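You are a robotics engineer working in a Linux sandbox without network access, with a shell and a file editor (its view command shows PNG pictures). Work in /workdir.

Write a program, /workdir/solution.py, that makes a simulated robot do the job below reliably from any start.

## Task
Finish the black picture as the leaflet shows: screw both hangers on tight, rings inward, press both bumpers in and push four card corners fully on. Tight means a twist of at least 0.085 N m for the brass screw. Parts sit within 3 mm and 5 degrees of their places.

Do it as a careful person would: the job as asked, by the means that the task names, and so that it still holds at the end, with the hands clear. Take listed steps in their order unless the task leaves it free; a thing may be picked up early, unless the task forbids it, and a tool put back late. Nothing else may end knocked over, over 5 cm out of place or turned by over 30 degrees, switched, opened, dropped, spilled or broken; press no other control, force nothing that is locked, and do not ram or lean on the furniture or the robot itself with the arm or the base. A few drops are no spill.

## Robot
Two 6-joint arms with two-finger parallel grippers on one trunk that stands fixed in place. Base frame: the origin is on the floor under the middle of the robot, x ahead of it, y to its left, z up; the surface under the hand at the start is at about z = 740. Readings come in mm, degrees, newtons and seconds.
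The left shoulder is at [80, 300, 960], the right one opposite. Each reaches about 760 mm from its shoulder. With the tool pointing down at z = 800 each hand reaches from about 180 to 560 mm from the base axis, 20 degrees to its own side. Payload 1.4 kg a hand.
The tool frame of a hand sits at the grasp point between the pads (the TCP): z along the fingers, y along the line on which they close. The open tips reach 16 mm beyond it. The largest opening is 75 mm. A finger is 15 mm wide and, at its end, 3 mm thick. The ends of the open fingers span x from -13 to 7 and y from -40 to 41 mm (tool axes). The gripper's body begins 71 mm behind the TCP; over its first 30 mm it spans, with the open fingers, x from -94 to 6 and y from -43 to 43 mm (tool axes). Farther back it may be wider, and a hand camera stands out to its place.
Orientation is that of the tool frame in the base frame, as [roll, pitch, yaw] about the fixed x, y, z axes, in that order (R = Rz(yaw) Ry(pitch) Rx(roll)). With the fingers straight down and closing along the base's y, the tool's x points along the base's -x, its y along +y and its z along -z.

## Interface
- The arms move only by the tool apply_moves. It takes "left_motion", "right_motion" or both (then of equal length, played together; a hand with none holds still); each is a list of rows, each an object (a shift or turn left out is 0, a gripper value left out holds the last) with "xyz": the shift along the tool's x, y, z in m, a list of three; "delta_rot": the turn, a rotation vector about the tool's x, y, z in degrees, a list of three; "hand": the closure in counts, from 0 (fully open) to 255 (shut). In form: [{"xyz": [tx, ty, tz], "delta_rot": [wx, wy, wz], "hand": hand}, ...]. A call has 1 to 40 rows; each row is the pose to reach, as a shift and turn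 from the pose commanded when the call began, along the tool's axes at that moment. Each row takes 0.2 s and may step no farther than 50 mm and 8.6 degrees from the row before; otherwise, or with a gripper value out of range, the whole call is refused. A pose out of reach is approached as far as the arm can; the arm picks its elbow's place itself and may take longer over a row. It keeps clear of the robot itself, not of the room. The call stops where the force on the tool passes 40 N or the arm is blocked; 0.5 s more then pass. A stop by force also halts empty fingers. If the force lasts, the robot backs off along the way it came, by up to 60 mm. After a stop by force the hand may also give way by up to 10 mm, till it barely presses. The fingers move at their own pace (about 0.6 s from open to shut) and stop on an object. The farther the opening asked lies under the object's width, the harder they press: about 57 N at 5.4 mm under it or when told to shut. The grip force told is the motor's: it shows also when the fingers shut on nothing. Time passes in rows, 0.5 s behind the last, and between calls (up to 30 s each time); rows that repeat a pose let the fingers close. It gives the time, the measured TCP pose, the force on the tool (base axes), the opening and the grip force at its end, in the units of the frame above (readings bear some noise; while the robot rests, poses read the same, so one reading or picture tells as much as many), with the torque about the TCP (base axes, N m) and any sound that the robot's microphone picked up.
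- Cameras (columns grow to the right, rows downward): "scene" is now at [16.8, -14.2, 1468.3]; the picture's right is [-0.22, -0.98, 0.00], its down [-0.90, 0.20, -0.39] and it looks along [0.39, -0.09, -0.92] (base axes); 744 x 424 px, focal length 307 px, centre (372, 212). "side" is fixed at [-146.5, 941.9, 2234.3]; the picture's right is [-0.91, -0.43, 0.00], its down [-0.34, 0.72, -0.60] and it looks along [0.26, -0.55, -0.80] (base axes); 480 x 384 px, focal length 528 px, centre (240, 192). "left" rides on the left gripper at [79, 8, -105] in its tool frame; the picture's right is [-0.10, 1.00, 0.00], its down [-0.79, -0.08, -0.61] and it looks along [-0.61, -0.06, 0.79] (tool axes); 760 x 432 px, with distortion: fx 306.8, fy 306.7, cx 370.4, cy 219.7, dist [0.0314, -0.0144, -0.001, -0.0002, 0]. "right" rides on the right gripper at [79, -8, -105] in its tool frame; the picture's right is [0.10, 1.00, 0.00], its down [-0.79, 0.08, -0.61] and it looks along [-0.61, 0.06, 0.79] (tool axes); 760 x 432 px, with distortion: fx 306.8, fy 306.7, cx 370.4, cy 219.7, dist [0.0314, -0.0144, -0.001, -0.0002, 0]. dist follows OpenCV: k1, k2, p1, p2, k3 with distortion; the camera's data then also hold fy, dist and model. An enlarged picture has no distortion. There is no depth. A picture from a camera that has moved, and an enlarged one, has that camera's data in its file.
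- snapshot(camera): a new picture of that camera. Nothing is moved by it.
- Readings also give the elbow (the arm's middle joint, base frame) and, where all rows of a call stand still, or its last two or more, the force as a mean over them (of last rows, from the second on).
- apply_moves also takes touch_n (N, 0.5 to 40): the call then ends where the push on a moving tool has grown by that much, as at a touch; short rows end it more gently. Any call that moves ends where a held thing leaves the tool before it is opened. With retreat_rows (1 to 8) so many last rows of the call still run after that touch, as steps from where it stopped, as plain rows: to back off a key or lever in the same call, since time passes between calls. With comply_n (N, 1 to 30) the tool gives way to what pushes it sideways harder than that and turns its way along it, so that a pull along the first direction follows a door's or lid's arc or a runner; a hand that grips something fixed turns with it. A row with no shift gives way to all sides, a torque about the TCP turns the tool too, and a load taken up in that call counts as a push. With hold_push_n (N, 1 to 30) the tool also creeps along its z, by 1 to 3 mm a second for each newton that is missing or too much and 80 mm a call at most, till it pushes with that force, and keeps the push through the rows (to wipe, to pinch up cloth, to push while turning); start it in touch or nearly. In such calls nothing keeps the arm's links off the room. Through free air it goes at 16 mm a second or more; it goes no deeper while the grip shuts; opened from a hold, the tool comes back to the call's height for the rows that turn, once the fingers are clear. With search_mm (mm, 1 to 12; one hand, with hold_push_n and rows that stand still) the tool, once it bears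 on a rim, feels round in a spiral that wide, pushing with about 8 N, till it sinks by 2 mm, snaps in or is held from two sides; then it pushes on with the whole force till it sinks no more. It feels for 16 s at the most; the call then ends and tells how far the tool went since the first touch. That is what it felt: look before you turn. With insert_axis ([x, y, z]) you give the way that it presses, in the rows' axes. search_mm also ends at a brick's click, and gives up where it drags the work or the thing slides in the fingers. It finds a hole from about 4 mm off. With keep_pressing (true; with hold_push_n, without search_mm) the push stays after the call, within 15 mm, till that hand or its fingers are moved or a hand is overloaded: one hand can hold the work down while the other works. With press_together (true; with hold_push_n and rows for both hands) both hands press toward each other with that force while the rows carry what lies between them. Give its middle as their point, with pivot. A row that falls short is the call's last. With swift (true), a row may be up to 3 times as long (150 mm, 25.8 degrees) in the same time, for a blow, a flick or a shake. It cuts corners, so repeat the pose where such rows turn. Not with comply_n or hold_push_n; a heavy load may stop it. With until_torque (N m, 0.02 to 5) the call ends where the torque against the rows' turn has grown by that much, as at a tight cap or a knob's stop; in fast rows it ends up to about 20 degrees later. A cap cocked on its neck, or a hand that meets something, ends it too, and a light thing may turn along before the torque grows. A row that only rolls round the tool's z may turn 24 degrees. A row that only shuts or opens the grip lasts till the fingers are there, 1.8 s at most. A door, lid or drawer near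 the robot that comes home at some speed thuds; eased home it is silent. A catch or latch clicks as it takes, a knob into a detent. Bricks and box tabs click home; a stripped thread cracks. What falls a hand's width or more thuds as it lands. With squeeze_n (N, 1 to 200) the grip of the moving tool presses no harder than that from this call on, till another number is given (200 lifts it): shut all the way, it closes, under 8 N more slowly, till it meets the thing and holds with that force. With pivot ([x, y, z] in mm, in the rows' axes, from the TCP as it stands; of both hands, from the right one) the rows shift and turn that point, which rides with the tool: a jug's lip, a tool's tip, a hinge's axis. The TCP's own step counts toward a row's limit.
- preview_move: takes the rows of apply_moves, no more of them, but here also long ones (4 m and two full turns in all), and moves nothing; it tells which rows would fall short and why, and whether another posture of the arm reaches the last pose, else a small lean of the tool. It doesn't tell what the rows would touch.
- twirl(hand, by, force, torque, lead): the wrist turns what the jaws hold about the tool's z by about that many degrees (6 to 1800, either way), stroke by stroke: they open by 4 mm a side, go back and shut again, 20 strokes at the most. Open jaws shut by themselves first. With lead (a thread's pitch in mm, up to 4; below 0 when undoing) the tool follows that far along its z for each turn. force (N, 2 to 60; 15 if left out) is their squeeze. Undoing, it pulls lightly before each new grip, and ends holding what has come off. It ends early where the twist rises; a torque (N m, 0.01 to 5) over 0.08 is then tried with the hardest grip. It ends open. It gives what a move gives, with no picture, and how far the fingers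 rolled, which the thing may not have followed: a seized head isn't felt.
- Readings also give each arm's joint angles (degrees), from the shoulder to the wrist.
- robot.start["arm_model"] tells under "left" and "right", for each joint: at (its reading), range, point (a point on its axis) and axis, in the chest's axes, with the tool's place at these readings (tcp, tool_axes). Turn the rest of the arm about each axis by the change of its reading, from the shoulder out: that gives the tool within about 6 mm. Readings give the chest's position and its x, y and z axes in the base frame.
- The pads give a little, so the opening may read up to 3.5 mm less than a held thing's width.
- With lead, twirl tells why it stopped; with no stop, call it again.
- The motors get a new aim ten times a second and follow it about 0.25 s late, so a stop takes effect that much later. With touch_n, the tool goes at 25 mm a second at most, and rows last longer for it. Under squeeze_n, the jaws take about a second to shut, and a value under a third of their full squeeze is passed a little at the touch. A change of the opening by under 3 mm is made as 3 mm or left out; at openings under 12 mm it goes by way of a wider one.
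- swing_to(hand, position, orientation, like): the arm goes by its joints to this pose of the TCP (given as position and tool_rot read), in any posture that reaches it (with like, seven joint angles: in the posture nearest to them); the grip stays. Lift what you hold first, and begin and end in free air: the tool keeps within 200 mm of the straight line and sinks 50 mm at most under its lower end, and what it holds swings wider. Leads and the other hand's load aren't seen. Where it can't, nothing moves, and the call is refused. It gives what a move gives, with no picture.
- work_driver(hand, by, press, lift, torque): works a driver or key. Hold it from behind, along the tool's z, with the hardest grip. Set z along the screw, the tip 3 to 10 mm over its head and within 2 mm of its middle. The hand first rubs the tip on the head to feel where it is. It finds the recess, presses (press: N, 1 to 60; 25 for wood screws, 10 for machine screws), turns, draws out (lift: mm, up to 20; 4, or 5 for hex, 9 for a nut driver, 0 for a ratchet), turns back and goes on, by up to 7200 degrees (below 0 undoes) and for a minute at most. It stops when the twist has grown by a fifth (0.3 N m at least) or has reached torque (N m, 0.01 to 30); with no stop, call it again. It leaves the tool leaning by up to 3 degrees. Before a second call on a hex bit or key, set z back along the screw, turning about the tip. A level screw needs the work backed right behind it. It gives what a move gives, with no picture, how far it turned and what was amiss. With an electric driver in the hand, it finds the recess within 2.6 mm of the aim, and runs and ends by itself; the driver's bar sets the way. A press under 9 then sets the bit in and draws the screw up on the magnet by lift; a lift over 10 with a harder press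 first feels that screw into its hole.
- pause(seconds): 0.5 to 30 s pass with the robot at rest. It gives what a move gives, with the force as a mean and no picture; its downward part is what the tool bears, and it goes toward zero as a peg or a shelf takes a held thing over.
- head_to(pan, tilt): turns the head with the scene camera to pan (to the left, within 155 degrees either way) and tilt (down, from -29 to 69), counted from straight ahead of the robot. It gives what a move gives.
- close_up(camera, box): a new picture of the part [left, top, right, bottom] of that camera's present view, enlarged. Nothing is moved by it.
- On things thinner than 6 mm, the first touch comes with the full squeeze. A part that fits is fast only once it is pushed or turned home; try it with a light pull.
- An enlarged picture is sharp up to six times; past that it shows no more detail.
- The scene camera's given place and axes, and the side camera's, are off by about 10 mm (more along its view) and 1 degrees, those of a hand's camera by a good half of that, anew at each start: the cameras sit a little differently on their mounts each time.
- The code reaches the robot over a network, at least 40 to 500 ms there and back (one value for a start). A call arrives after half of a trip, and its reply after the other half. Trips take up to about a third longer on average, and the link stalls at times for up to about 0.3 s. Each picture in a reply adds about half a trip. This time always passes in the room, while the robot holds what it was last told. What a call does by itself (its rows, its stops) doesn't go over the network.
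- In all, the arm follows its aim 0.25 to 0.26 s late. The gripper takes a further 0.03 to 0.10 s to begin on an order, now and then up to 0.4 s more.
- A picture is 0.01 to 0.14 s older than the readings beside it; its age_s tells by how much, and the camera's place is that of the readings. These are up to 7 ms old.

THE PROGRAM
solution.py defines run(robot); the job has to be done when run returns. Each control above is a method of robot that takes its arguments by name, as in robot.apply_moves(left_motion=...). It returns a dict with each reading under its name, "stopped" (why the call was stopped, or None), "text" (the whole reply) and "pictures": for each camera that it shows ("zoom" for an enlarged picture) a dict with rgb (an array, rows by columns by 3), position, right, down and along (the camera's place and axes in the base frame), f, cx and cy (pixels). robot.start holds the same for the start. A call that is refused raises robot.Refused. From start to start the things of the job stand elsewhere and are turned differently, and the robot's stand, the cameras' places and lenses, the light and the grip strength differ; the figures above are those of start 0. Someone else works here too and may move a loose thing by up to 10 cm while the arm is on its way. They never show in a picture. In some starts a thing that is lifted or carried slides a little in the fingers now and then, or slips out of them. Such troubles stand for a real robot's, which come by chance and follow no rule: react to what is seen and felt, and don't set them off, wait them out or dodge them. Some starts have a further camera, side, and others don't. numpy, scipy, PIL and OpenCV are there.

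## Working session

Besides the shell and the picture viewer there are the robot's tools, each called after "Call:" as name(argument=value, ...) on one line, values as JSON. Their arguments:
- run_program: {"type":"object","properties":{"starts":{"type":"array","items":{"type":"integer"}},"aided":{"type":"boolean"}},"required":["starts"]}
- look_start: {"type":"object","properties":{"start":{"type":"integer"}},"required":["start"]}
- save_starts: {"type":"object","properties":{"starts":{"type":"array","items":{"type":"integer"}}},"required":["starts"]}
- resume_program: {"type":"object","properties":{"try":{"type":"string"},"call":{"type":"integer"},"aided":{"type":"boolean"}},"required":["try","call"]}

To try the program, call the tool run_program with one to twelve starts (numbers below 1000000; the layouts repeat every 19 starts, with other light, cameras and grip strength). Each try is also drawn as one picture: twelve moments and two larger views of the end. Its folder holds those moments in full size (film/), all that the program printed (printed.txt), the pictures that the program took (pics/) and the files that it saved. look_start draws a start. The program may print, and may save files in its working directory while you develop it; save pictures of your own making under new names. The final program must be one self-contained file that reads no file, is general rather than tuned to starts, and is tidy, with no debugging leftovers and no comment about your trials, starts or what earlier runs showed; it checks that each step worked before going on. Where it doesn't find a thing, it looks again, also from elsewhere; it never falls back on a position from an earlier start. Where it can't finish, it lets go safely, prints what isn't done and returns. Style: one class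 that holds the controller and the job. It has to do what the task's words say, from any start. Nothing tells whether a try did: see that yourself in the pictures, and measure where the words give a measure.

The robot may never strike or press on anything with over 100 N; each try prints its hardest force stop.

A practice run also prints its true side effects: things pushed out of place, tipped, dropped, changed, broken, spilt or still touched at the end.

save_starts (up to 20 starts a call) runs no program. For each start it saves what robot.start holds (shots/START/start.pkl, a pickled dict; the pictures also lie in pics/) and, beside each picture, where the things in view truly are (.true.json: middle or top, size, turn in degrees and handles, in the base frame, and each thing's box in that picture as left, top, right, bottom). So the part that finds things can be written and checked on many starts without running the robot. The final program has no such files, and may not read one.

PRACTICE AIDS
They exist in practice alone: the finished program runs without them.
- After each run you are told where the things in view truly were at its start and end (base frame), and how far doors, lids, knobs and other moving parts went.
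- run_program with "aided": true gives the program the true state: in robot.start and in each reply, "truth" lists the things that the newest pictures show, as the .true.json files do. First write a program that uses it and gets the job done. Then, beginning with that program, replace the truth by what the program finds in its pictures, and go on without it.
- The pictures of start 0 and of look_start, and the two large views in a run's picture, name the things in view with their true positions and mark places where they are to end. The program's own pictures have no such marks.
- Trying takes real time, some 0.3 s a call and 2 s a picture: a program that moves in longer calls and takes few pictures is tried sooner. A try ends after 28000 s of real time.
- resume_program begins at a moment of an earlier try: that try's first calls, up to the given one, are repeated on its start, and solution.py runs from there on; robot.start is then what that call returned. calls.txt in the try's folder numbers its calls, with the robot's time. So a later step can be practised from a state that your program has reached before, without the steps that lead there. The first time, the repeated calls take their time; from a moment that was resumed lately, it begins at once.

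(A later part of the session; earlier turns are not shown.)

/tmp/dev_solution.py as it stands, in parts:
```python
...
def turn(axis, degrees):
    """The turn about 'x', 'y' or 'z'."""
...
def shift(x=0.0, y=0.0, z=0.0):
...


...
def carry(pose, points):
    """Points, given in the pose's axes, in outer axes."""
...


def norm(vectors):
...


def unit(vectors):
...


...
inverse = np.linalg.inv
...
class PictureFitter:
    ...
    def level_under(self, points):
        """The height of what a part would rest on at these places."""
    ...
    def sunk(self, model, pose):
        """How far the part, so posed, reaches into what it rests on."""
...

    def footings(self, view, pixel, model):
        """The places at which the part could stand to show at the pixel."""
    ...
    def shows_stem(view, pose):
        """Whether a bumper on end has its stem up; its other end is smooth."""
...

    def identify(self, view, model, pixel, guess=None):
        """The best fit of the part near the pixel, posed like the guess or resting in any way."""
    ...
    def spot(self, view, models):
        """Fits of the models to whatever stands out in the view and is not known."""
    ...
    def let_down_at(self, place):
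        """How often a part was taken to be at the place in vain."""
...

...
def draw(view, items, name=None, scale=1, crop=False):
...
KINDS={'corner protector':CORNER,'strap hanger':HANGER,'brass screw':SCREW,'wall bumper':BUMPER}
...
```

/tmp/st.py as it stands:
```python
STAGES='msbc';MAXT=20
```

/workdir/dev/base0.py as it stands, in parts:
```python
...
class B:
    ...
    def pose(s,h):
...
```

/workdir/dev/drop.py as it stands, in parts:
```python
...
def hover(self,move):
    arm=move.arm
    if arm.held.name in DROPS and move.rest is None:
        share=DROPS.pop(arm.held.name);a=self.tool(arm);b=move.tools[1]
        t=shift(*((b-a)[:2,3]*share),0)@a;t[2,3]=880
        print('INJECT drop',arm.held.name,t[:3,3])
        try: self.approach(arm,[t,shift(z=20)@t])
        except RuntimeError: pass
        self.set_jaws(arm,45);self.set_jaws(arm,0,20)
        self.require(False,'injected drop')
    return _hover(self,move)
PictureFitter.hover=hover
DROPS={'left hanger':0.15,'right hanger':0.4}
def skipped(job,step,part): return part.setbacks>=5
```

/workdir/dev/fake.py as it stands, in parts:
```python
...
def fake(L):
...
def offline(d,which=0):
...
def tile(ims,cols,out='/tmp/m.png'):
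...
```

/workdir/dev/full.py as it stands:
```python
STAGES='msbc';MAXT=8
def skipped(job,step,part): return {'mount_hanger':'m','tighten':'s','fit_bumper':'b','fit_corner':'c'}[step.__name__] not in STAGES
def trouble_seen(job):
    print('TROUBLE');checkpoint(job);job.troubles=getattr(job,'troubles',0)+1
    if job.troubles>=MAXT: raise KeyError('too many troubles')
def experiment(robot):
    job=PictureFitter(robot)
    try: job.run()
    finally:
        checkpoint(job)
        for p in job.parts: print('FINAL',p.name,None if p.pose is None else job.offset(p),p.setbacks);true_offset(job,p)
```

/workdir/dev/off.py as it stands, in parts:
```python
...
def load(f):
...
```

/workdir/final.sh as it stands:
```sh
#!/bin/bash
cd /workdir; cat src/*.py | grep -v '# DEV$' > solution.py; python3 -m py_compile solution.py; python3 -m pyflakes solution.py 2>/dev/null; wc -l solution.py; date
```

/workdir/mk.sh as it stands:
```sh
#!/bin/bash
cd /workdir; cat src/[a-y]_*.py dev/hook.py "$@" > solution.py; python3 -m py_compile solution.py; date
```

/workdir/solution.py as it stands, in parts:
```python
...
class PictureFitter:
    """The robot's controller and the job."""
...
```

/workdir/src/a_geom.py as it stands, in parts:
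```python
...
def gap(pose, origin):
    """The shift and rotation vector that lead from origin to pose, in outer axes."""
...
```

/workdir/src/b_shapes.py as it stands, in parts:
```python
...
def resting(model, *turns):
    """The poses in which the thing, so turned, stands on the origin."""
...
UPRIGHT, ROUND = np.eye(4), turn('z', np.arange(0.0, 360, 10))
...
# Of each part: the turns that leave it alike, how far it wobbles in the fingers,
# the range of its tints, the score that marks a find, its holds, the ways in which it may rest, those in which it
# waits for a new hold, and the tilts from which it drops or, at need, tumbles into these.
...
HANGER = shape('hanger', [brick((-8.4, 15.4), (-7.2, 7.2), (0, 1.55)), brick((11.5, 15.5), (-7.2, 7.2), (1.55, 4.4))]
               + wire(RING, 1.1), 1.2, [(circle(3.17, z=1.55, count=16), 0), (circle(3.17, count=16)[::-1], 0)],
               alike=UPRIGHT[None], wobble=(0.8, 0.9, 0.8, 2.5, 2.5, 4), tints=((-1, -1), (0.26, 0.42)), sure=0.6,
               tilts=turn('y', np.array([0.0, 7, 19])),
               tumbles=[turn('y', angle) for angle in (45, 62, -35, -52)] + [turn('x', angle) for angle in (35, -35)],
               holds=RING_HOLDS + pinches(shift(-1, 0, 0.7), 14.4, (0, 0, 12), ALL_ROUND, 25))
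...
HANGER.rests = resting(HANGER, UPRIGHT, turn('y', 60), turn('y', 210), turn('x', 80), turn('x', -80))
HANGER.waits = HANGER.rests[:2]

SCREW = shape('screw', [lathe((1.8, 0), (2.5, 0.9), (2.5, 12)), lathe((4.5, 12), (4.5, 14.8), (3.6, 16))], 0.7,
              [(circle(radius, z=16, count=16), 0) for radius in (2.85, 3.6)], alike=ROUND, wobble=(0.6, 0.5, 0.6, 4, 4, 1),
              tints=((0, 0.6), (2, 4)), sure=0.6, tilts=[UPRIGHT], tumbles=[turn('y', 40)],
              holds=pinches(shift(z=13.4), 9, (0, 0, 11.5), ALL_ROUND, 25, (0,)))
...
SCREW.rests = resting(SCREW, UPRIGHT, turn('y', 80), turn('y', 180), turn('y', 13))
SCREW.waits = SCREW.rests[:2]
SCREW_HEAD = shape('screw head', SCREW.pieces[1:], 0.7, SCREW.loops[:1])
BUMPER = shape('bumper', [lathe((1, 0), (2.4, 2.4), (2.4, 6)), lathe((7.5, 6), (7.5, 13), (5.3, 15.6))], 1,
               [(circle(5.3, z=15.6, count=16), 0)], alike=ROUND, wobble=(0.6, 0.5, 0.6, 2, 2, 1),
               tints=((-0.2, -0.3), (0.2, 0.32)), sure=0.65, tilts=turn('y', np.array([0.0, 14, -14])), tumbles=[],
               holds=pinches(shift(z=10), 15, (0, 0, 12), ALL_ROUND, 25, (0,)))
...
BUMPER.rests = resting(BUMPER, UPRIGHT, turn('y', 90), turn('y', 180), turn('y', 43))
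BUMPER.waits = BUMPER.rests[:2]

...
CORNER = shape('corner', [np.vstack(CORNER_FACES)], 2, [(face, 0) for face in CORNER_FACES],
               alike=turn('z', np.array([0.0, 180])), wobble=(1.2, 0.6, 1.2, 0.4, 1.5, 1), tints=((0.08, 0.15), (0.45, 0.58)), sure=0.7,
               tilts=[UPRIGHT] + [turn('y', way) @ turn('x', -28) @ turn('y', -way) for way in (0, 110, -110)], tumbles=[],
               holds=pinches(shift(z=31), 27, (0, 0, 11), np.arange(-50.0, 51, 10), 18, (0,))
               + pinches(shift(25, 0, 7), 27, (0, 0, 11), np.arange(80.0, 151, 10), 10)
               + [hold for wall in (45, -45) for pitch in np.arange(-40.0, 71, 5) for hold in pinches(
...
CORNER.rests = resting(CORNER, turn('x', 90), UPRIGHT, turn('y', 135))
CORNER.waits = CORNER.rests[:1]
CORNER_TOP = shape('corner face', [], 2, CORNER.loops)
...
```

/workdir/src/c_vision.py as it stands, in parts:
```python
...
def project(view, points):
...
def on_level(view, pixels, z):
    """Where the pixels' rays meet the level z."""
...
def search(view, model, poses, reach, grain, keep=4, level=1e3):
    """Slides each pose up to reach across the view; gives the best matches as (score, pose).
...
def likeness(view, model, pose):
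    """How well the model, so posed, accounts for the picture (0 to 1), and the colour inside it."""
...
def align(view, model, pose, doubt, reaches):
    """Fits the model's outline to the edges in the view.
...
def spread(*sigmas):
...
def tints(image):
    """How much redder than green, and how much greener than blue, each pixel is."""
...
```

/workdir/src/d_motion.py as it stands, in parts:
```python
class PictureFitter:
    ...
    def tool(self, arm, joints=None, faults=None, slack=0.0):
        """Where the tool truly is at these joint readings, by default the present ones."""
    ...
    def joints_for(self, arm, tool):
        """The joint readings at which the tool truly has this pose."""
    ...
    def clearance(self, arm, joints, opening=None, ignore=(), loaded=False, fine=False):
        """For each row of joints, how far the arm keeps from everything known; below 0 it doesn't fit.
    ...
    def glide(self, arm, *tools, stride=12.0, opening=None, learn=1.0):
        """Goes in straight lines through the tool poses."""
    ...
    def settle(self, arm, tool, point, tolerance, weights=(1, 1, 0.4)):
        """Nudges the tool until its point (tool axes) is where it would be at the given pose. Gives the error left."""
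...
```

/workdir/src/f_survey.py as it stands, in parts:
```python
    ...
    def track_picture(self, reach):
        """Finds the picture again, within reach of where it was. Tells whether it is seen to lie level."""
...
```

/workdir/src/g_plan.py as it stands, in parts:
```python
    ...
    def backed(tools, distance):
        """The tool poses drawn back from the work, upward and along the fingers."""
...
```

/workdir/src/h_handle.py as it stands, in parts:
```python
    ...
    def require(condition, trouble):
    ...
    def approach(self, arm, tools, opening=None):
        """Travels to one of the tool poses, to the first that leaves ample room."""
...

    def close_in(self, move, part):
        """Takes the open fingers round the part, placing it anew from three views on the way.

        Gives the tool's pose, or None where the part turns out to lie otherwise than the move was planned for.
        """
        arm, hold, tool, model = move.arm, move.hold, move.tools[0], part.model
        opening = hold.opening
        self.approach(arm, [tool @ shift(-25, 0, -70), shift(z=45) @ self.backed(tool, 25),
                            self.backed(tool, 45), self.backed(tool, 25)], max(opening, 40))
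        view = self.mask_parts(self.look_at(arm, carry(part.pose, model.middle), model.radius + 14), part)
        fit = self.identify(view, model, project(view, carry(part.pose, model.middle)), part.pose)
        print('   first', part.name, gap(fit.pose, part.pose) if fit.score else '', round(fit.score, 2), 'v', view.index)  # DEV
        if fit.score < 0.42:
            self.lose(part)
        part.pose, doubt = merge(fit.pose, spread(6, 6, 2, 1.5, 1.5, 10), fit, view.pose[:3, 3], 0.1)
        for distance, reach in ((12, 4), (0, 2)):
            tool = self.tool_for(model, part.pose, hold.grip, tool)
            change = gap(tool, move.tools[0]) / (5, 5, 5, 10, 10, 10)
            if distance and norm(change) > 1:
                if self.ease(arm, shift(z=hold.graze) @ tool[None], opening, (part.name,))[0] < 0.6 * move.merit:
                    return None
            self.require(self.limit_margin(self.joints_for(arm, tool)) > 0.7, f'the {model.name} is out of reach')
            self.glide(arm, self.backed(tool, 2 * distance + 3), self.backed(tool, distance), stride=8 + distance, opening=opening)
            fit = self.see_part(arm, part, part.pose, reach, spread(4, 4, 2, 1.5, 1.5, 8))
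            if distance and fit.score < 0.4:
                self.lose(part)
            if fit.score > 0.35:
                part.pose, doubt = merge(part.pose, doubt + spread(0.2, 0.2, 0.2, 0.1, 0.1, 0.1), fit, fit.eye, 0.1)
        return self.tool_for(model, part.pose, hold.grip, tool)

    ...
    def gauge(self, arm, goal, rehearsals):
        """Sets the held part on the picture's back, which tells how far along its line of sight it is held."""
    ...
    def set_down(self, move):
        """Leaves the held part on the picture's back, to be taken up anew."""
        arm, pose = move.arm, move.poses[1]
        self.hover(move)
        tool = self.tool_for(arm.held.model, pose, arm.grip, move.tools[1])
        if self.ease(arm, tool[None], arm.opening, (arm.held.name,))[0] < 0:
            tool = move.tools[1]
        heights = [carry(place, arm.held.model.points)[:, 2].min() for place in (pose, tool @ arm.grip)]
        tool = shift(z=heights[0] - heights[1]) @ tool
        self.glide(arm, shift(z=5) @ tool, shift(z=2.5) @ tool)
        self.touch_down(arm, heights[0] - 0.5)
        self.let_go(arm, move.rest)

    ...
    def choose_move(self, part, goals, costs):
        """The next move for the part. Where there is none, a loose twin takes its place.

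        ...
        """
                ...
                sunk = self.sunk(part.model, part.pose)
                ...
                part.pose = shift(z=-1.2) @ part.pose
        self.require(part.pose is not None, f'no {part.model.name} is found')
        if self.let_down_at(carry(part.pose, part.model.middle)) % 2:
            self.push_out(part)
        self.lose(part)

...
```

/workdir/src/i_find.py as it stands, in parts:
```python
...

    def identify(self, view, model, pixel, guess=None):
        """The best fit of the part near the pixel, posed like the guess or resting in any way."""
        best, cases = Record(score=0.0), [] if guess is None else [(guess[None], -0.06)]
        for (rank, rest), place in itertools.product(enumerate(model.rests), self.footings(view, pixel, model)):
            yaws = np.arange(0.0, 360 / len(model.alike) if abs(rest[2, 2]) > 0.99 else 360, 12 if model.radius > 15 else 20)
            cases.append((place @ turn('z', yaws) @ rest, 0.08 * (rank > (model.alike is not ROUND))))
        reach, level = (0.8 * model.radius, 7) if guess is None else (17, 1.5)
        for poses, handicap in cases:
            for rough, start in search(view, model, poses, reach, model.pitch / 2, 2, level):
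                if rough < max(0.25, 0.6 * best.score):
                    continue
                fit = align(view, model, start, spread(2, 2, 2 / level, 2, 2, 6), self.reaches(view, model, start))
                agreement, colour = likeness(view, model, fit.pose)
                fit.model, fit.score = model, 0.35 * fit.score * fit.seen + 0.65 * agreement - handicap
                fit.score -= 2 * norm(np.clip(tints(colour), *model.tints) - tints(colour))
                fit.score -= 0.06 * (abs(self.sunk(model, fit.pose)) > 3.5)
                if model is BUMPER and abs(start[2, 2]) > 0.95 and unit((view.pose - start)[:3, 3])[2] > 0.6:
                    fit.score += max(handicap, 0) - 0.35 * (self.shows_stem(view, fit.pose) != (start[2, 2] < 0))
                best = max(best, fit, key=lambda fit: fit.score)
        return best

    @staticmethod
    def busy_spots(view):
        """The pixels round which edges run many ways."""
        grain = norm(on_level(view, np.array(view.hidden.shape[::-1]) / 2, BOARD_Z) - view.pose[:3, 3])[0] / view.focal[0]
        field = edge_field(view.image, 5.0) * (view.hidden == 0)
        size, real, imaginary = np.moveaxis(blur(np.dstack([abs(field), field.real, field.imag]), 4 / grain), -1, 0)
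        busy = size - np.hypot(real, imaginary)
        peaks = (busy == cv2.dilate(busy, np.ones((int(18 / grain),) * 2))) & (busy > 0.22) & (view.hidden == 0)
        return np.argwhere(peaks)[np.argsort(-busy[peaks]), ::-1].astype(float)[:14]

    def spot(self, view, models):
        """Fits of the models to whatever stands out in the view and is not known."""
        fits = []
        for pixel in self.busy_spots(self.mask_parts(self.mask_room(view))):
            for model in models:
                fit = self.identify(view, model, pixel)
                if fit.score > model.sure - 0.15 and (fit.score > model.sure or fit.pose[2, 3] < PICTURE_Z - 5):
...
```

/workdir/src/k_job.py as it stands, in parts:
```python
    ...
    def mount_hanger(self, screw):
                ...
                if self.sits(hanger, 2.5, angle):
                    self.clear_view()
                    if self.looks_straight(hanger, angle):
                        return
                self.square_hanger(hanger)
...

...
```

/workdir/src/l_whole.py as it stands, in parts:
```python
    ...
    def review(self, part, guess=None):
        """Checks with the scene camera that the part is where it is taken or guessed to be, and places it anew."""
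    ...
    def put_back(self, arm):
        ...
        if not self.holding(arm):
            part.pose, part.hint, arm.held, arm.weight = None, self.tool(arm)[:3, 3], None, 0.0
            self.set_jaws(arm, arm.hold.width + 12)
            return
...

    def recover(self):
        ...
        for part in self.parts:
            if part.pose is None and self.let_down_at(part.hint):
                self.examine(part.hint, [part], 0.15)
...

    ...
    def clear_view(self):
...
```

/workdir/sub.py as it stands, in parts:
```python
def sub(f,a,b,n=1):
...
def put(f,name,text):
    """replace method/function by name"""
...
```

View /tmp/m1.png

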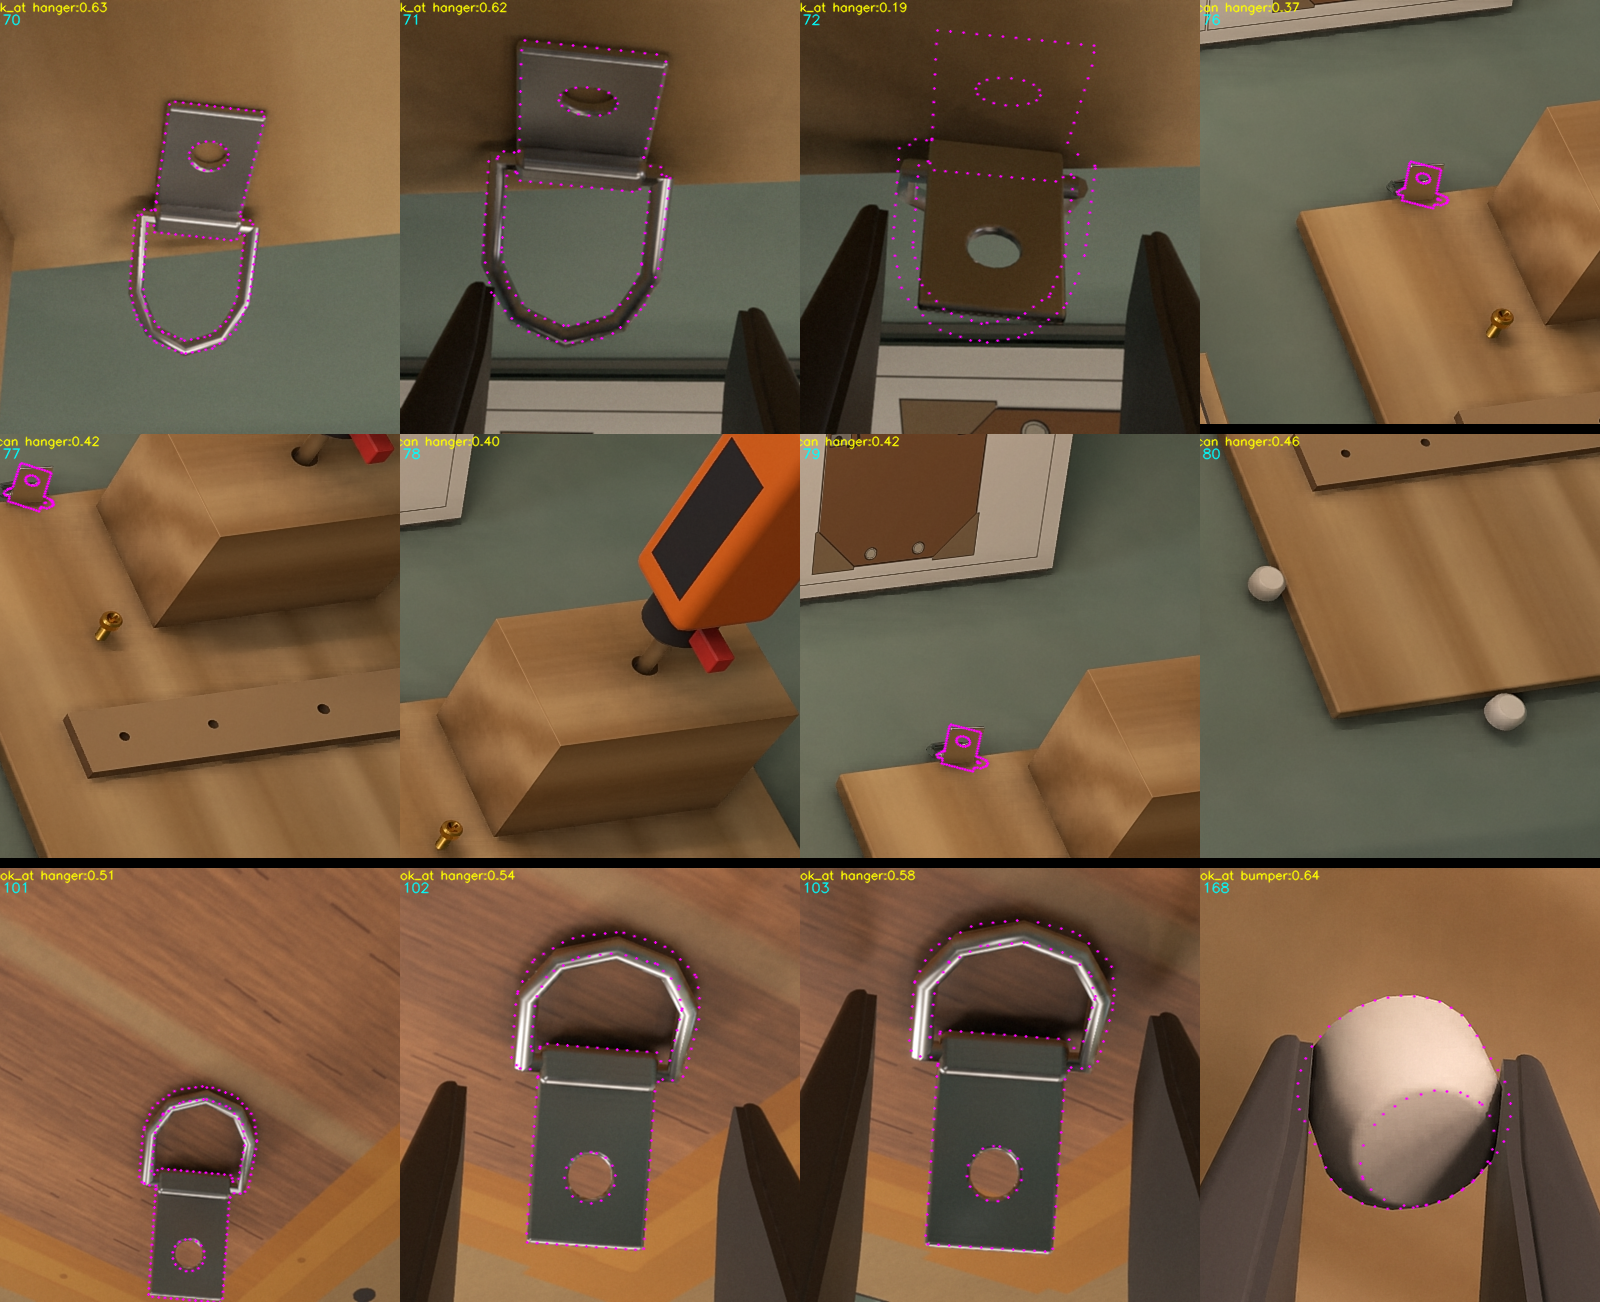

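View /tmp/m.png

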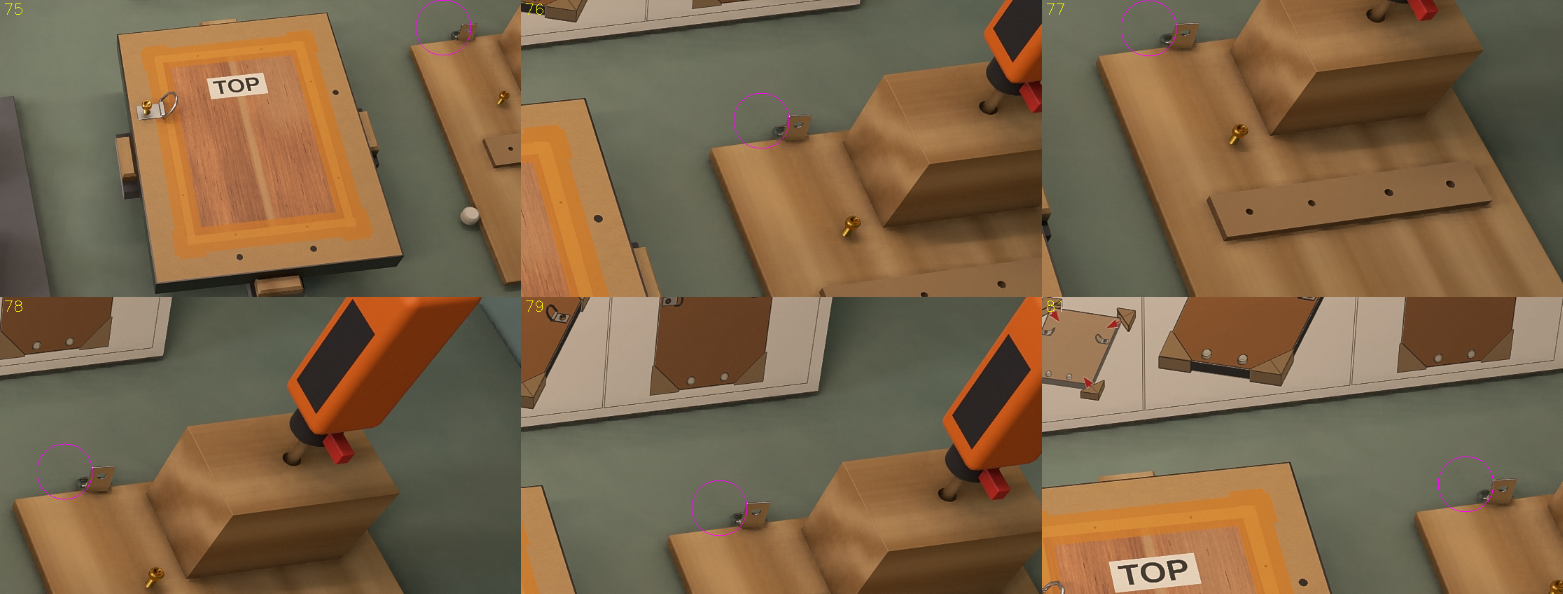

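```bash
cd /workdir && sed -n 83,137p src/d_motion.py; sed -n 131,157p src/c_vision.py; python3 - <<'E'
exec(open('/workdir/sub.py').read())
put('i','identify','''    def identify(self, view, model, pixel, guess=None):
        """The best fit of the part near the pixel: posed like the guess, resting in any way or, after a mishap, leaning."""
        reach, level = (0.8 * model.radius, 7) if guess is None else (17, 1.5)
        best, places = Record(score=0.0), self.footings(view, pixel, model)
        if guess is not None:
            best = self.try_poses(view, model, guess[None], reach, level, -0.06, best)
        for rank, rest in enumerate([*model.rests, *model.leans]):
            if rank == len(model.rests) and not (self.let_downs and 0.33 < best.score < model.sure):
                break
            yaws = np.arange(0.0, 360 / len(model.alike) if abs(rest[2, 2]) > 0.99 else 360, 12 if model.radius > 15 else 20)
            handicap = 0.08 * (rank > (model.alike is not ROUND)) + 0.03 * (rank >= len(model.rests))
            for place in places:
                best = self.try_poses(view, model, place @ turn('z', yaws) @ rest, reach, level, handicap, best)
        return best

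    def try_poses(self, view, model, poses, reach, level, handicap, best):
        """The best fit of the part within reach of one of the poses, or the best so far."""
        leaning = handicap > 0.1
        for rough, start in search(view, model, poses, reach, model.pitch / 2, 2, level):
            if rough < max(0.25, 0.6 * best.score):
                continue
            rise, sight = (start - poses[0])[2, 3], (start - view.pose)[:3, 3]
            start = shift(*sight * (np.clip(rise, -2, 2) - rise) / sight[2]) @ start
            reaches = self.reaches(view, model, start)
            if leaning:
                start = align(view, model, start, spread(3, 3, 2, 9, 9, 9), 2 * reaches).pose
            fit = align(view, model, start, spread(2, 2, 2 / level, 2, 2, 6), reaches)
            agreement, colour = likeness(view, model, fit.pose)
            fit.model, fit.score = model, 0.35 * fit.score * fit.seen + 0.65 * agreement - handicap
            fit.score -= 2 * norm(np.clip(tints(colour), *model.tints) - tints(colour))
            fit.score -= 0.06 * (abs(self.sunk(model, fit.pose)) > 3.5 and not leaning)
            if model is BUMPER and abs(start[2, 2]) > 0.95 and unit((view.pose - start)[:3, 3])[2] > 0.6:
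                fit.score += max(handicap, 0) - 0.35 * (self.shows_stem(view, fit.pose) != (start[2, 2] < 0))
            fit.tint = tints(colour), agreement  # DEV
            best = max(best, fit, key=lambda fit: fit.score)
        return best
''')
sub('b',"HANGER.waits = ","HANGER.leans = resting(HANGER, *turn('y', np.array([30.0, 90, 120, 150, 180, 240, 285, 330])))\nHANGER.waits = ")
sub('b',"SCREW.waits = ","SCREW.leans = resting(SCREW, turn('y', 50), turn('y', 115))\nSCREW.waits = ")
sub('b',"BUMPER.waits = ","BUMPER.leans = resting(BUMPER, turn('y', 66), turn('y', 135))\nBUMPER.waits = ")
sub('b',"CORNER.waits = ","CORNER.leans = resting(CORNER, *turn('y', 15) @ turn('z', np.arange(0.0, 360, 90)) @ turn('x', 90))\nCORNER.waits = ")
sub('b',"the ways in which it may rest, those in which it","the ways in which it may rest or lean, those in which it")
sub('l',"""            part.pose, part.hint, arm.held, arm.weight = None, self.tool(arm)[:3, 3], None, 0.0
""","""            part.pose, part.hint, arm.held, arm.weight = None, carry(self.tool(arm), (0, 0, 10)), None, 0.0
            self.mishap = True
""")
sub('l',"""            self.mishap = True
""","")
sub('i',"not (self.let_downs and 0.33","not (any(part.setbacks for part in self.parts) and 0.3")
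sub('l',"""        self.clear_view()
        self.track_picture(5)
        self.review(part)""","""        self.require(part.pose is not None, f'no {part.model.name} is found')
        self.clear_view()
        self.track_picture(5)
        self.review(part)""")
sub('h',"""        opening = hold.opening
        self.approach(""","""        self.approach(""")
sub('h',"max(opening, 40))","max(hold.opening, 40))")
sub('h',"tool[None], opening, (part.name,))[0] < 0.6","tool[None], hold.opening, (part.name,))[0] < 0.6")
sub('h',"""            self.glide(arm, self.backed(tool, 2 * distance + 3),""","""            opening = self.widest(arm, part, hold, self.backed(tool, distance))
            if not distance and opening < hold.width + 10:
                self.settle(arm, self.backed(tool, 12), (0, 0, 11), 1, (0.6, 1, 0.4))
            self.glide(arm, self.backed(tool, 2 * distance + 3),""")
sub('h',"self.settle(arm, self.backed(tool, 12), (0, 0, 11), 1, (0.6, 1, 0.4))","self.settle(arm, self.backed(tool, 12), (0, 0, 11), 1)")
sub('h',"""    def close_in(self, move, part):""",'''    def widest(self, arm, part, hold, tool):
        """The opening that gives the part as much berth as there is room for at this tool pose."""
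        joints = self.joints_for(arm, shift(z=hold.graze) @ tool)[None]
        openings = np.maximum(hold.opening, hold.width + np.array([0, 10, 13]) * (hold.width > 3 and part.model is HANGER))
        room = np.array([self.clearance(arm, joints, opening, (part.name,), fine=True)[0] for opening in openings])
        return float(openings[room > min(room[0], 3) - 0.5].max())

    def close_in(self, move, part):''')
sub('k',"""        self.hover(move)
        for rehearsals in [(1, 1 / 2), (), (1 / 2,)] * 2:
            place, eye""","""        self.hover(move)
        self.gauge(arm, shift(10) @ mouth, (1,))
        for rehearsals in [(1, 1 / 2), (), (1 / 2,)] * 2:
            place, eye""")
E
cat > dev/t_lean.py <<'E'
exec(open('dev/fake.py').read())
job,get=offline('054_start146',142);job.parts[3].setbacks=1
ims=[]
for i in (76,77,79,86,90,92,72):
    v=get(i);t=time.time()
    fits=job.spot(v,[HANGER]) if i!=72 else []
    f=job.identify(v,HANGER,project(v,np.array([529.,-445,757]) if 0 else carry(inverse(np.eye(4)),P0)))
    print(i,round(time.time()-t),f.score,f.score and (f.pose[:3,3],f.pose[2,:3],f.tint))
    if f.score:
        u=project(v,f.pose[:3,3]).astype(int);im=draw(v,[(HANGER,f.pose)],scale=2);ims.append(im[max(0,2*u[1]-170):2*u[1]+170,max(0,2*u[0]-170):2*u[0]+170])
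tile(ims,4)
E
python3 - <<'E'
exec(open('/workdir/dev/fake.py').read())
job,get=offline('054_start146',142);v=get(76);P0=on_level(v,np.array([398.,183]),757)[0];print(P0)
exec(open('/workdir/dev/t_lean.py').read().split('\n',1)[1])
E
```

```text
    def spheres(self, arm, joints, opening=None):
        """Centres and radii of spheres over the hand, the wrist and, as the last seven, the forearm."""
        tool, _, elbow, wrist = arm_frames(arm.side, joints + joint_errors(arm.side, arm.faults, joints))
        hand = hand_spheres(arm.side, arm.opening if opening is None else opening)
        motors = np.array([(0, 0, 0, 48), (45, 0, -35, 38), (55, 0, -WRIST, 42)])
        forearm = np.linspace(elbow, wrist[..., :3, 3], 7, endpoint=False, axis=-2)
        centres = np.concatenate([carry(tool, hand[:, :3]), carry(wrist, motors[:, :3]), forearm], -2)
        return centres, np.r_[hand[:, 3], motors[:, 3], 55, 50, np.full(5, 42)]

    def obstacles(self, ignore=()):
        """The boxes round everything known, but for the named things."""
        boxes = [box for name, box in self.boxes.items() if name not in ignore]
        for part in self.parts:
            if part.name not in ignore and part.pose is not None and not any(arm.held is part for arm in self.arms):
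                for points in filter(len, (part.model.pieces[0], np.vstack([np.zeros((0, 3))] + part.model.pieces[1:]))):
                    axes = part.pose @ RING_PLANE if part.model is HANGER and len(points) > 8 else part.pose
                    local = carry(inverse(axes) @ part.pose, points)
                    boxes.append((inverse(axes @ shift(*(local.min(0) + local.max(0)) / 2)), np.ptp(local, axis=0) / 2))
        return boxes

    def clearance(self, arm, joints, opening=None, ignore=(), loaded=False, fine=False):
        """For each row of joints, how far the arm keeps from everything known; below 0 it doesn't fit.

        For fine work, the other arm is taken to be parked and the fingertips' distances count several times.
        """
        joints = np.atleast_2d(joints)
        result = np.full(len(joints), -99.0)
        valid = np.flatnonzero(self.limit_margin(joints) > 0)
        if len(valid) == 0:
            return result
        joints = joints[valid]
        centres, radii = self.spheres(arm, joints, opening)
        room = (self.box_distance(SHELF, centres) - radii).min(1)
        _, shoulder, elbow, _ = arm_frames(arm.side, joints)
        bulk = np.flatnonzero(radii[:-7] > 9)
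        for point in [shoulder - (0, 0, 55), *np.linspace(shoulder, elbow, 5)]:
            room = np.minimum(room, (norm(centres[:, bulk] - point[:, None]) - radii[bulk] - 48).min(1))
        bulk = np.flatnonzero(radii > 9)
        other = self.other(arm)
        for point, radius in zip(*self.spheres(other, other.rest if fine else other.joints)):
            if radius > 25:
                room = np.minimum(room, (norm(centres[:, bulk] - point) - radii[bulk] - radius - 45).min(1))
        centres = carry(foot_pose(arm.side, arm.faults), centres)
        if loaded and arm.held:
            load = arm.held.model.few
            centres = np.concatenate([centres, carry(self.tool(arm, joints) @ arm.grip, load)], 1)
            radii = np.r_[radii, np.ones(len(load))]
        gain = np.clip(20 / radii, 1, 8) if fine else 1
        for box in self.obstacles(ignore):
            near = np.flatnonzero(self.box_distance(box, centres[:, [0, 46, 52, 58, -1]]).min(1) < 170)
            if len(near):
                room[near] = np.minimum(room[near], ((self.box_distance(box, centres[near]) - radii) * gain).min(1))
        result[valid] = room
        return result

def search(view, model, poses, reach, grain, keep=4, level=1e3):
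    """Slides each pose up to reach across the view; gives the best matches as (score, pose).

    A change of height counts level times as much as one of place.
    """
    centre = np.mean([carry(pose, model.middle) for pose in poses], 0)
    near = aimed_view(view, centre, reach + 1.5 * model.radius + 8 * grain, grain)
    field = (edge_field(near.image, 6.0) * ~near.hidden).astype(np.complex64)
    span = int(reach / grain)
    windows = np.lib.stride_tricks.sliding_window_view(field, (2 * span + 1, 2 * span + 1))
    matches = []
    for pose in poses:
        points, normals, _ = outline(near, model, pose, 1.6)
        if len(points) < 8:
            continue
        corner = np.clip(np.rint(project(near, carry(pose, points))).astype(int) - span, 0, len(windows) - 1)
        wanted = ((normals[:, 0] - 1j * normals[:, 1])**2).astype(np.complex64)
        scores = np.tensordot(wanted, windows[corner[:, 1], corner[:, 0]], 1).real / len(points)
        peaks = np.argwhere(scores == cv2.dilate(scores, np.ones((9, 9), np.uint8)))
        middle = carry(pose, model.middle)
        for row, column in peaks[np.argsort(-scores[tuple(peaks.T)])[:max(1, keep // len(poses))]]:
            ray, sight = rays(near, project(near, middle) + (column - span, row - span))[0], middle - view.pose[:3, 3]
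            weighted = ray * (1, 1, level**2)
            matches.append((float(scores[row, column]), shift(*ray * (weighted @ sight) / (weighted @ ray) - sight) @ pose))
    return sorted(matches, key=lambda match: -match[0])[:keep]


[ 529.36 -447.94  757.  ]
76 6 0.0 0.0
77 8 0.0 0.0
79 4 0.0 0.0
86 16 0.3839141458731892 (array([ 524.99, -441.36,  766.07]), array([-1.  , -0.04,  0.02]), ((np.float32(0.12547827), np.float32(0.1517849)), np.float64(0.5124930021651816)))
   spot hanger [ 524.42 -441.89  766.03] -0.06 0.51 v 1090
   spot hanger [ 524.28 -441.87  765.71] -0.06 0.52 v 1090
90 12 0.5096682830565932 (array([ 524.17, -441.79,  765.59]), array([-1.  , -0.04, -0.05]), ((np.float32(0.06438494), np.float32(0.17473555)), np.float64(0.6615708488284486)))
   spot hanger [ 524.15 -441.84  766.17] -0.07 0.52 v 1092
   spot hanger [ 524.14 -441.95  766.23] -0.07 0.52 v 1092
92 11 0.5251762319162119 (array([ 524.14, -441.97,  766.27]), array([-0.99, -0.13, -0.07]), ((np.float32(0.04340744), np.float32(0.16466236)), np.float64(0.6947804791930887)))
72 1 0.2784305539282983 (array([ 552.36, -451.86,  752.76]), array([0.01, 0.01, 1.  ]), ((np.float32(0.23497725), np.float32(0.393229)), np.float64(0.40400647156834374)))
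```

View /tmp/m.png

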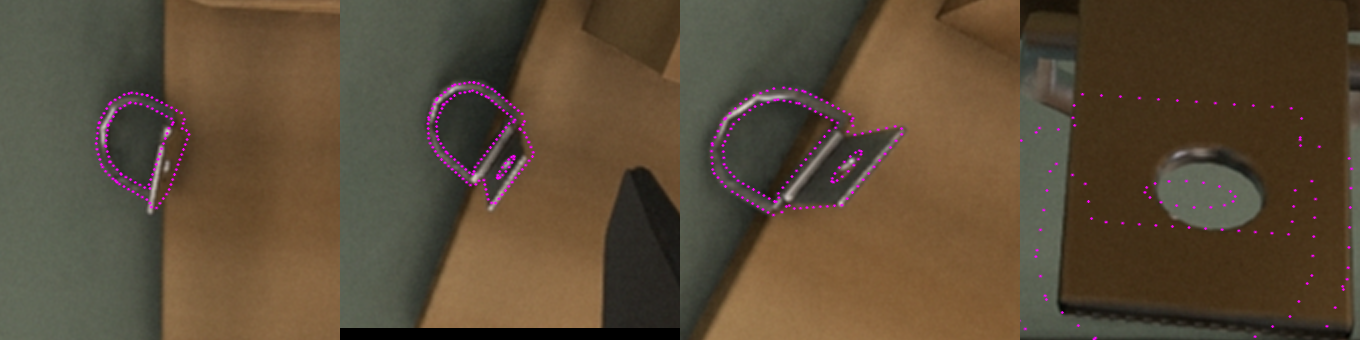

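```bash
cd /workdir && python3 - <<'E'
exec(open('/workdir/sub.py').read())
sub('i',"fit.score -= 2 * norm(np.clip(tints(colour)","fit.score -= (0.7 if handicap < 0 else 2) * norm(np.clip(tints(colour)")
sub('l',"if part.pose is None and self.let_down_at(part.hint):","if part.pose is None and part.hint[2] < self.level_under(part.hint[None])[0] + 35:")
E
python3 - <<'E'
exec(open('/workdir/dev/fake.py').read())
job,get=offline('054_start146',142);job.parts[3].setbacks=1
v=get(92);f=job.identify(v,HANGER,project(v,np.array([529.,-447,757])));p=job.parts[1];p.pose=f.pose;print(job.sunk(HANGER,p.pose))
for a in job.arms: a.joints=a.rest;a.held=None
t=time.time();m=job.choose_move(p,job.picture@np.array([p.seat]),(0,));print(m.merit,m.hold.width,m.hold.pitch,m.poses[1][2,:3],time.time()-t)
print(job.widest(m.arm,p,m.hold,m.tools[0]),m.hold.opening)
job,get=offline('054_start146',0);p=job.parts[1];print(p.pose[:3,3],job.parts[0].pose[:3,3])
for a in job.arms: a.joints=a.rest;a.held=None
m=job.choose_move(p,job.picture@np.array([p.seat]),(0,));print(m.merit,m.hold.width,m.hold.pitch,m.hold.opening,m.hold.worth,[job.widest(m.arm,p,m.hold,job.backed(m.tools[0],d)) for d in (12,0)])
print(job.level_under(p.hint[None]),p.hint)
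job,get=offline('054_start156',-1);v=get(101);P=v.pose@v.info['fits'][0][1];g=shift(7.9,-12.6,-6.2)@P
f=job.identify(v,HANGER,project(v,carry(g,HANGER.middle)),g);print(f.score,gap(f.pose,g))
print([len(m.leans) for m in KINDS.values()])
E
grep -n "def hand_spheres" -A22 src/a_geom.py
```

```text
0.8254654772321146
0.32874887193767366 2 20.0 [-0.98  0.    0.19] 5.983651399612427
14.0 14
[ 501.25 -437.84  750.71] [ 308.02 -493.29  750.64]
0.2812809630198609 21.6 -40.0 27.6 0.7 [34.6, 27.6]
[756.77] [ 399.29 -501.4   750.77]
0.7988089258183844 [-11.52  17.35   1.97  -1.1   -0.01   0.03]
[4, 8, 2, 2]
174:def hand_spheres(side, opening):
175-    """Spheres in tool axes that cover the fingers, the gripper and its camera."""
176-    finger = np.vstack([beads((4.5, 1.5, 13.5), (-5.5, 1.5, 13.5), 3, 2.2), beads((3.5, 2, 7), (-10, 2, 7), 3, 3.2),
177-                        beads((2.5, 2.5, -1), (-16, 2.5, -1), 3, 4.5), beads((1, 3.5, -12), (-24, 3.5, -12), 3, 6.5),
178-                        beads((-2, 6, -28), (-36, 6, -28), 3, 10), beads((-5, 10, -52), (-55, 10, -52), 3, 16)])
179-    finger[:, 1] += opening / 2
180-    body = [beads((x, -32, -86), (x, 32, -86), 3, 21) for x in (-8, -44, -80)]
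181-    camera = (83, 8 * side, -110)
182-    return np.vstack([finger, finger * (1, -1, 1, 1), *body, beads((-44, 0, -115), (-44, 0, -175), 3, 38),
183-                      beads((10, 0, -130), camera, 3, 13), beads(camera, camera, 1, 26)])
184-
185-
```

```bash
cd /workdir && python3 - <<'E'
exec(open('/workdir/sub.py').read())
sub('l',"""            if part.pose is None and part.hint[2] < self.level_under(part.hint[None])[0] + 35:
""","""            missed = norm(hands - part.hint).min() < 15 and part.hint[2] < self.level_under(part.hint[None])[0] + 35
            if part.pose is None and (missed or self.let_down_at(part.hint)):
""")
E
cat > dev/names.py <<'E'
import symtable,builtins,ast,re
src=open('/workdir/solution.py').read();top=symtable.symtable(src,'s','exec');known={s.get_name() for s in top.get_symbols() if s.is_assigned() or s.is_imported() or s.is_namespace()}|set(dir(builtins));used=set()
def walk(t):
    for s in t.get_symbols():
        if s.is_global() and s.is_referenced():
            used.add(s.get_name())
            if s.get_name() not in known: print('UNDEFINED',t.get_name(),s.get_name())
    for c in t.get_children(): walk(c)
walk(top);print('unused globals',[n for n in known-used-set(dir(builtins))])
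tree=ast.parse(src)
for f in ast.walk(tree):
    if isinstance(f,ast.FunctionDef):
        st={n.id for n in ast.walk(f) if isinstance(n,ast.Name) and isinstance(n.ctx,ast.Store)}|{a.arg for a in f.args.args};ld={n.id for n in ast.walk(f) if isinstance(n,ast.Name) and isinstance(n.ctx,ast.Load)}
        if st-ld-{'_'}: print('unused local',f.name,st-ld-{'_'})
cls=[c for c in tree.body if isinstance(c,ast.ClassDef)];print([c.name for c in cls])
meth={f.name for c in cls for f in c.body if isinstance(f,ast.FunctionDef)};att=[(n.attr,type(n.ctx).__name__) for n in ast.walk(tree) if isinstance(n,ast.Attribute) and isinstance(n.value,ast.Name) and n.value.id=='self']
print('self missing',{a for a,c in att if c=='Load'}-meth-{a for a,c in att if c=='Store'},'unused',(meth|{a for a,c in att if c=='Store'})-{a for a,c in att if c=='Load'})
print('longest',max(map(len,src.split('\n'))),[l.strip()[:80] for l in src.split('\n') if 'print(' in l])
E
./final.sh; python3 dev/names.py
python3 - <<'E'
s=open('/workdir/dev/drop.py').read()
s=s.replace("DROPS={'left hanger':0.15,'right hanger':0.4}","""DROPS={}
_prep=PictureFitter.prepare
def prepare(self):
    r=np.random.default_rng(int(self.robot.start['pictures']['scene']['rgb'].sum()));DROPS[str(r.choice(['left screw','right screw','left bumper','right bumper','upper left corner','lower right corner']))]=r.uniform(0.05,0.8);print('DROPS',DROPS);_prep(self)
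PictureFitter.prepare=prepare""").replace("setbacks>=5","setbacks>=4")+"""_att=PictureFitter.attempt
PictureFitter.attempt=lambda self,step,part,tries=4:_att(self,step,part,tries)
"""
open('/workdir/dev/drop.py','w').write(s)
E
echo "STAGES='msbc';MAXT=10" > /tmp/st.py; ./mk.sh dev/full.py /tmp/st.py dev/drop.py; python3 -c "
import pickle;print(pickle.load(open('shots/3/start.pkl','rb'))['pictures']['scene']['rgb'].sum())"
```

```text
2482 solution.py
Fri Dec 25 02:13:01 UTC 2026
unused globals ['ConvexHull', 'run', 'worth']
unused local camera {'self'}
unused local spheres {'self'}
unused local rows_along {'self'}
unused local holding {'self'}
unused local box_corners {'self'}
['PictureFitter']
self missing set() unused {'__init__', 'run'}
longest 136 ["print(f'{part.name}: {trouble}')", "print(f'Nothing is done: {trouble}.')", "print('The picture is finished.')", "print('Not done:', ', '.join(undone))"]
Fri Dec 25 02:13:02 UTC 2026
94671893
```

```bash
cd /workdir && sed -i '/import ConvexHull/d' src/a_geom.py && head -20 src/a_geom.py && ./mk.sh dev/full.py /tmp/st.py dev/drop.py && python3 -c "import solution"
```

```text
"""Fits hangers, screws, bumpers and card corners to the black picture.

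Lengths are in mm and angles in degrees. A pose is a 4 x 4 matrix; most
helpers also take stacks of them.
"""
import itertools
import operator
from types import SimpleNamespace as Record

import cv2
import numpy as np
from scipy.optimize import least_squares
from scipy.sparse.csgraph import dijkstra
from scipy.spatial.transform import Rotation


# ---------------------------------------------------------------- poses

def turn(axis, degrees):
    """The turn about 'x', 'y' or 'z'."""
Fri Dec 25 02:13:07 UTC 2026
```

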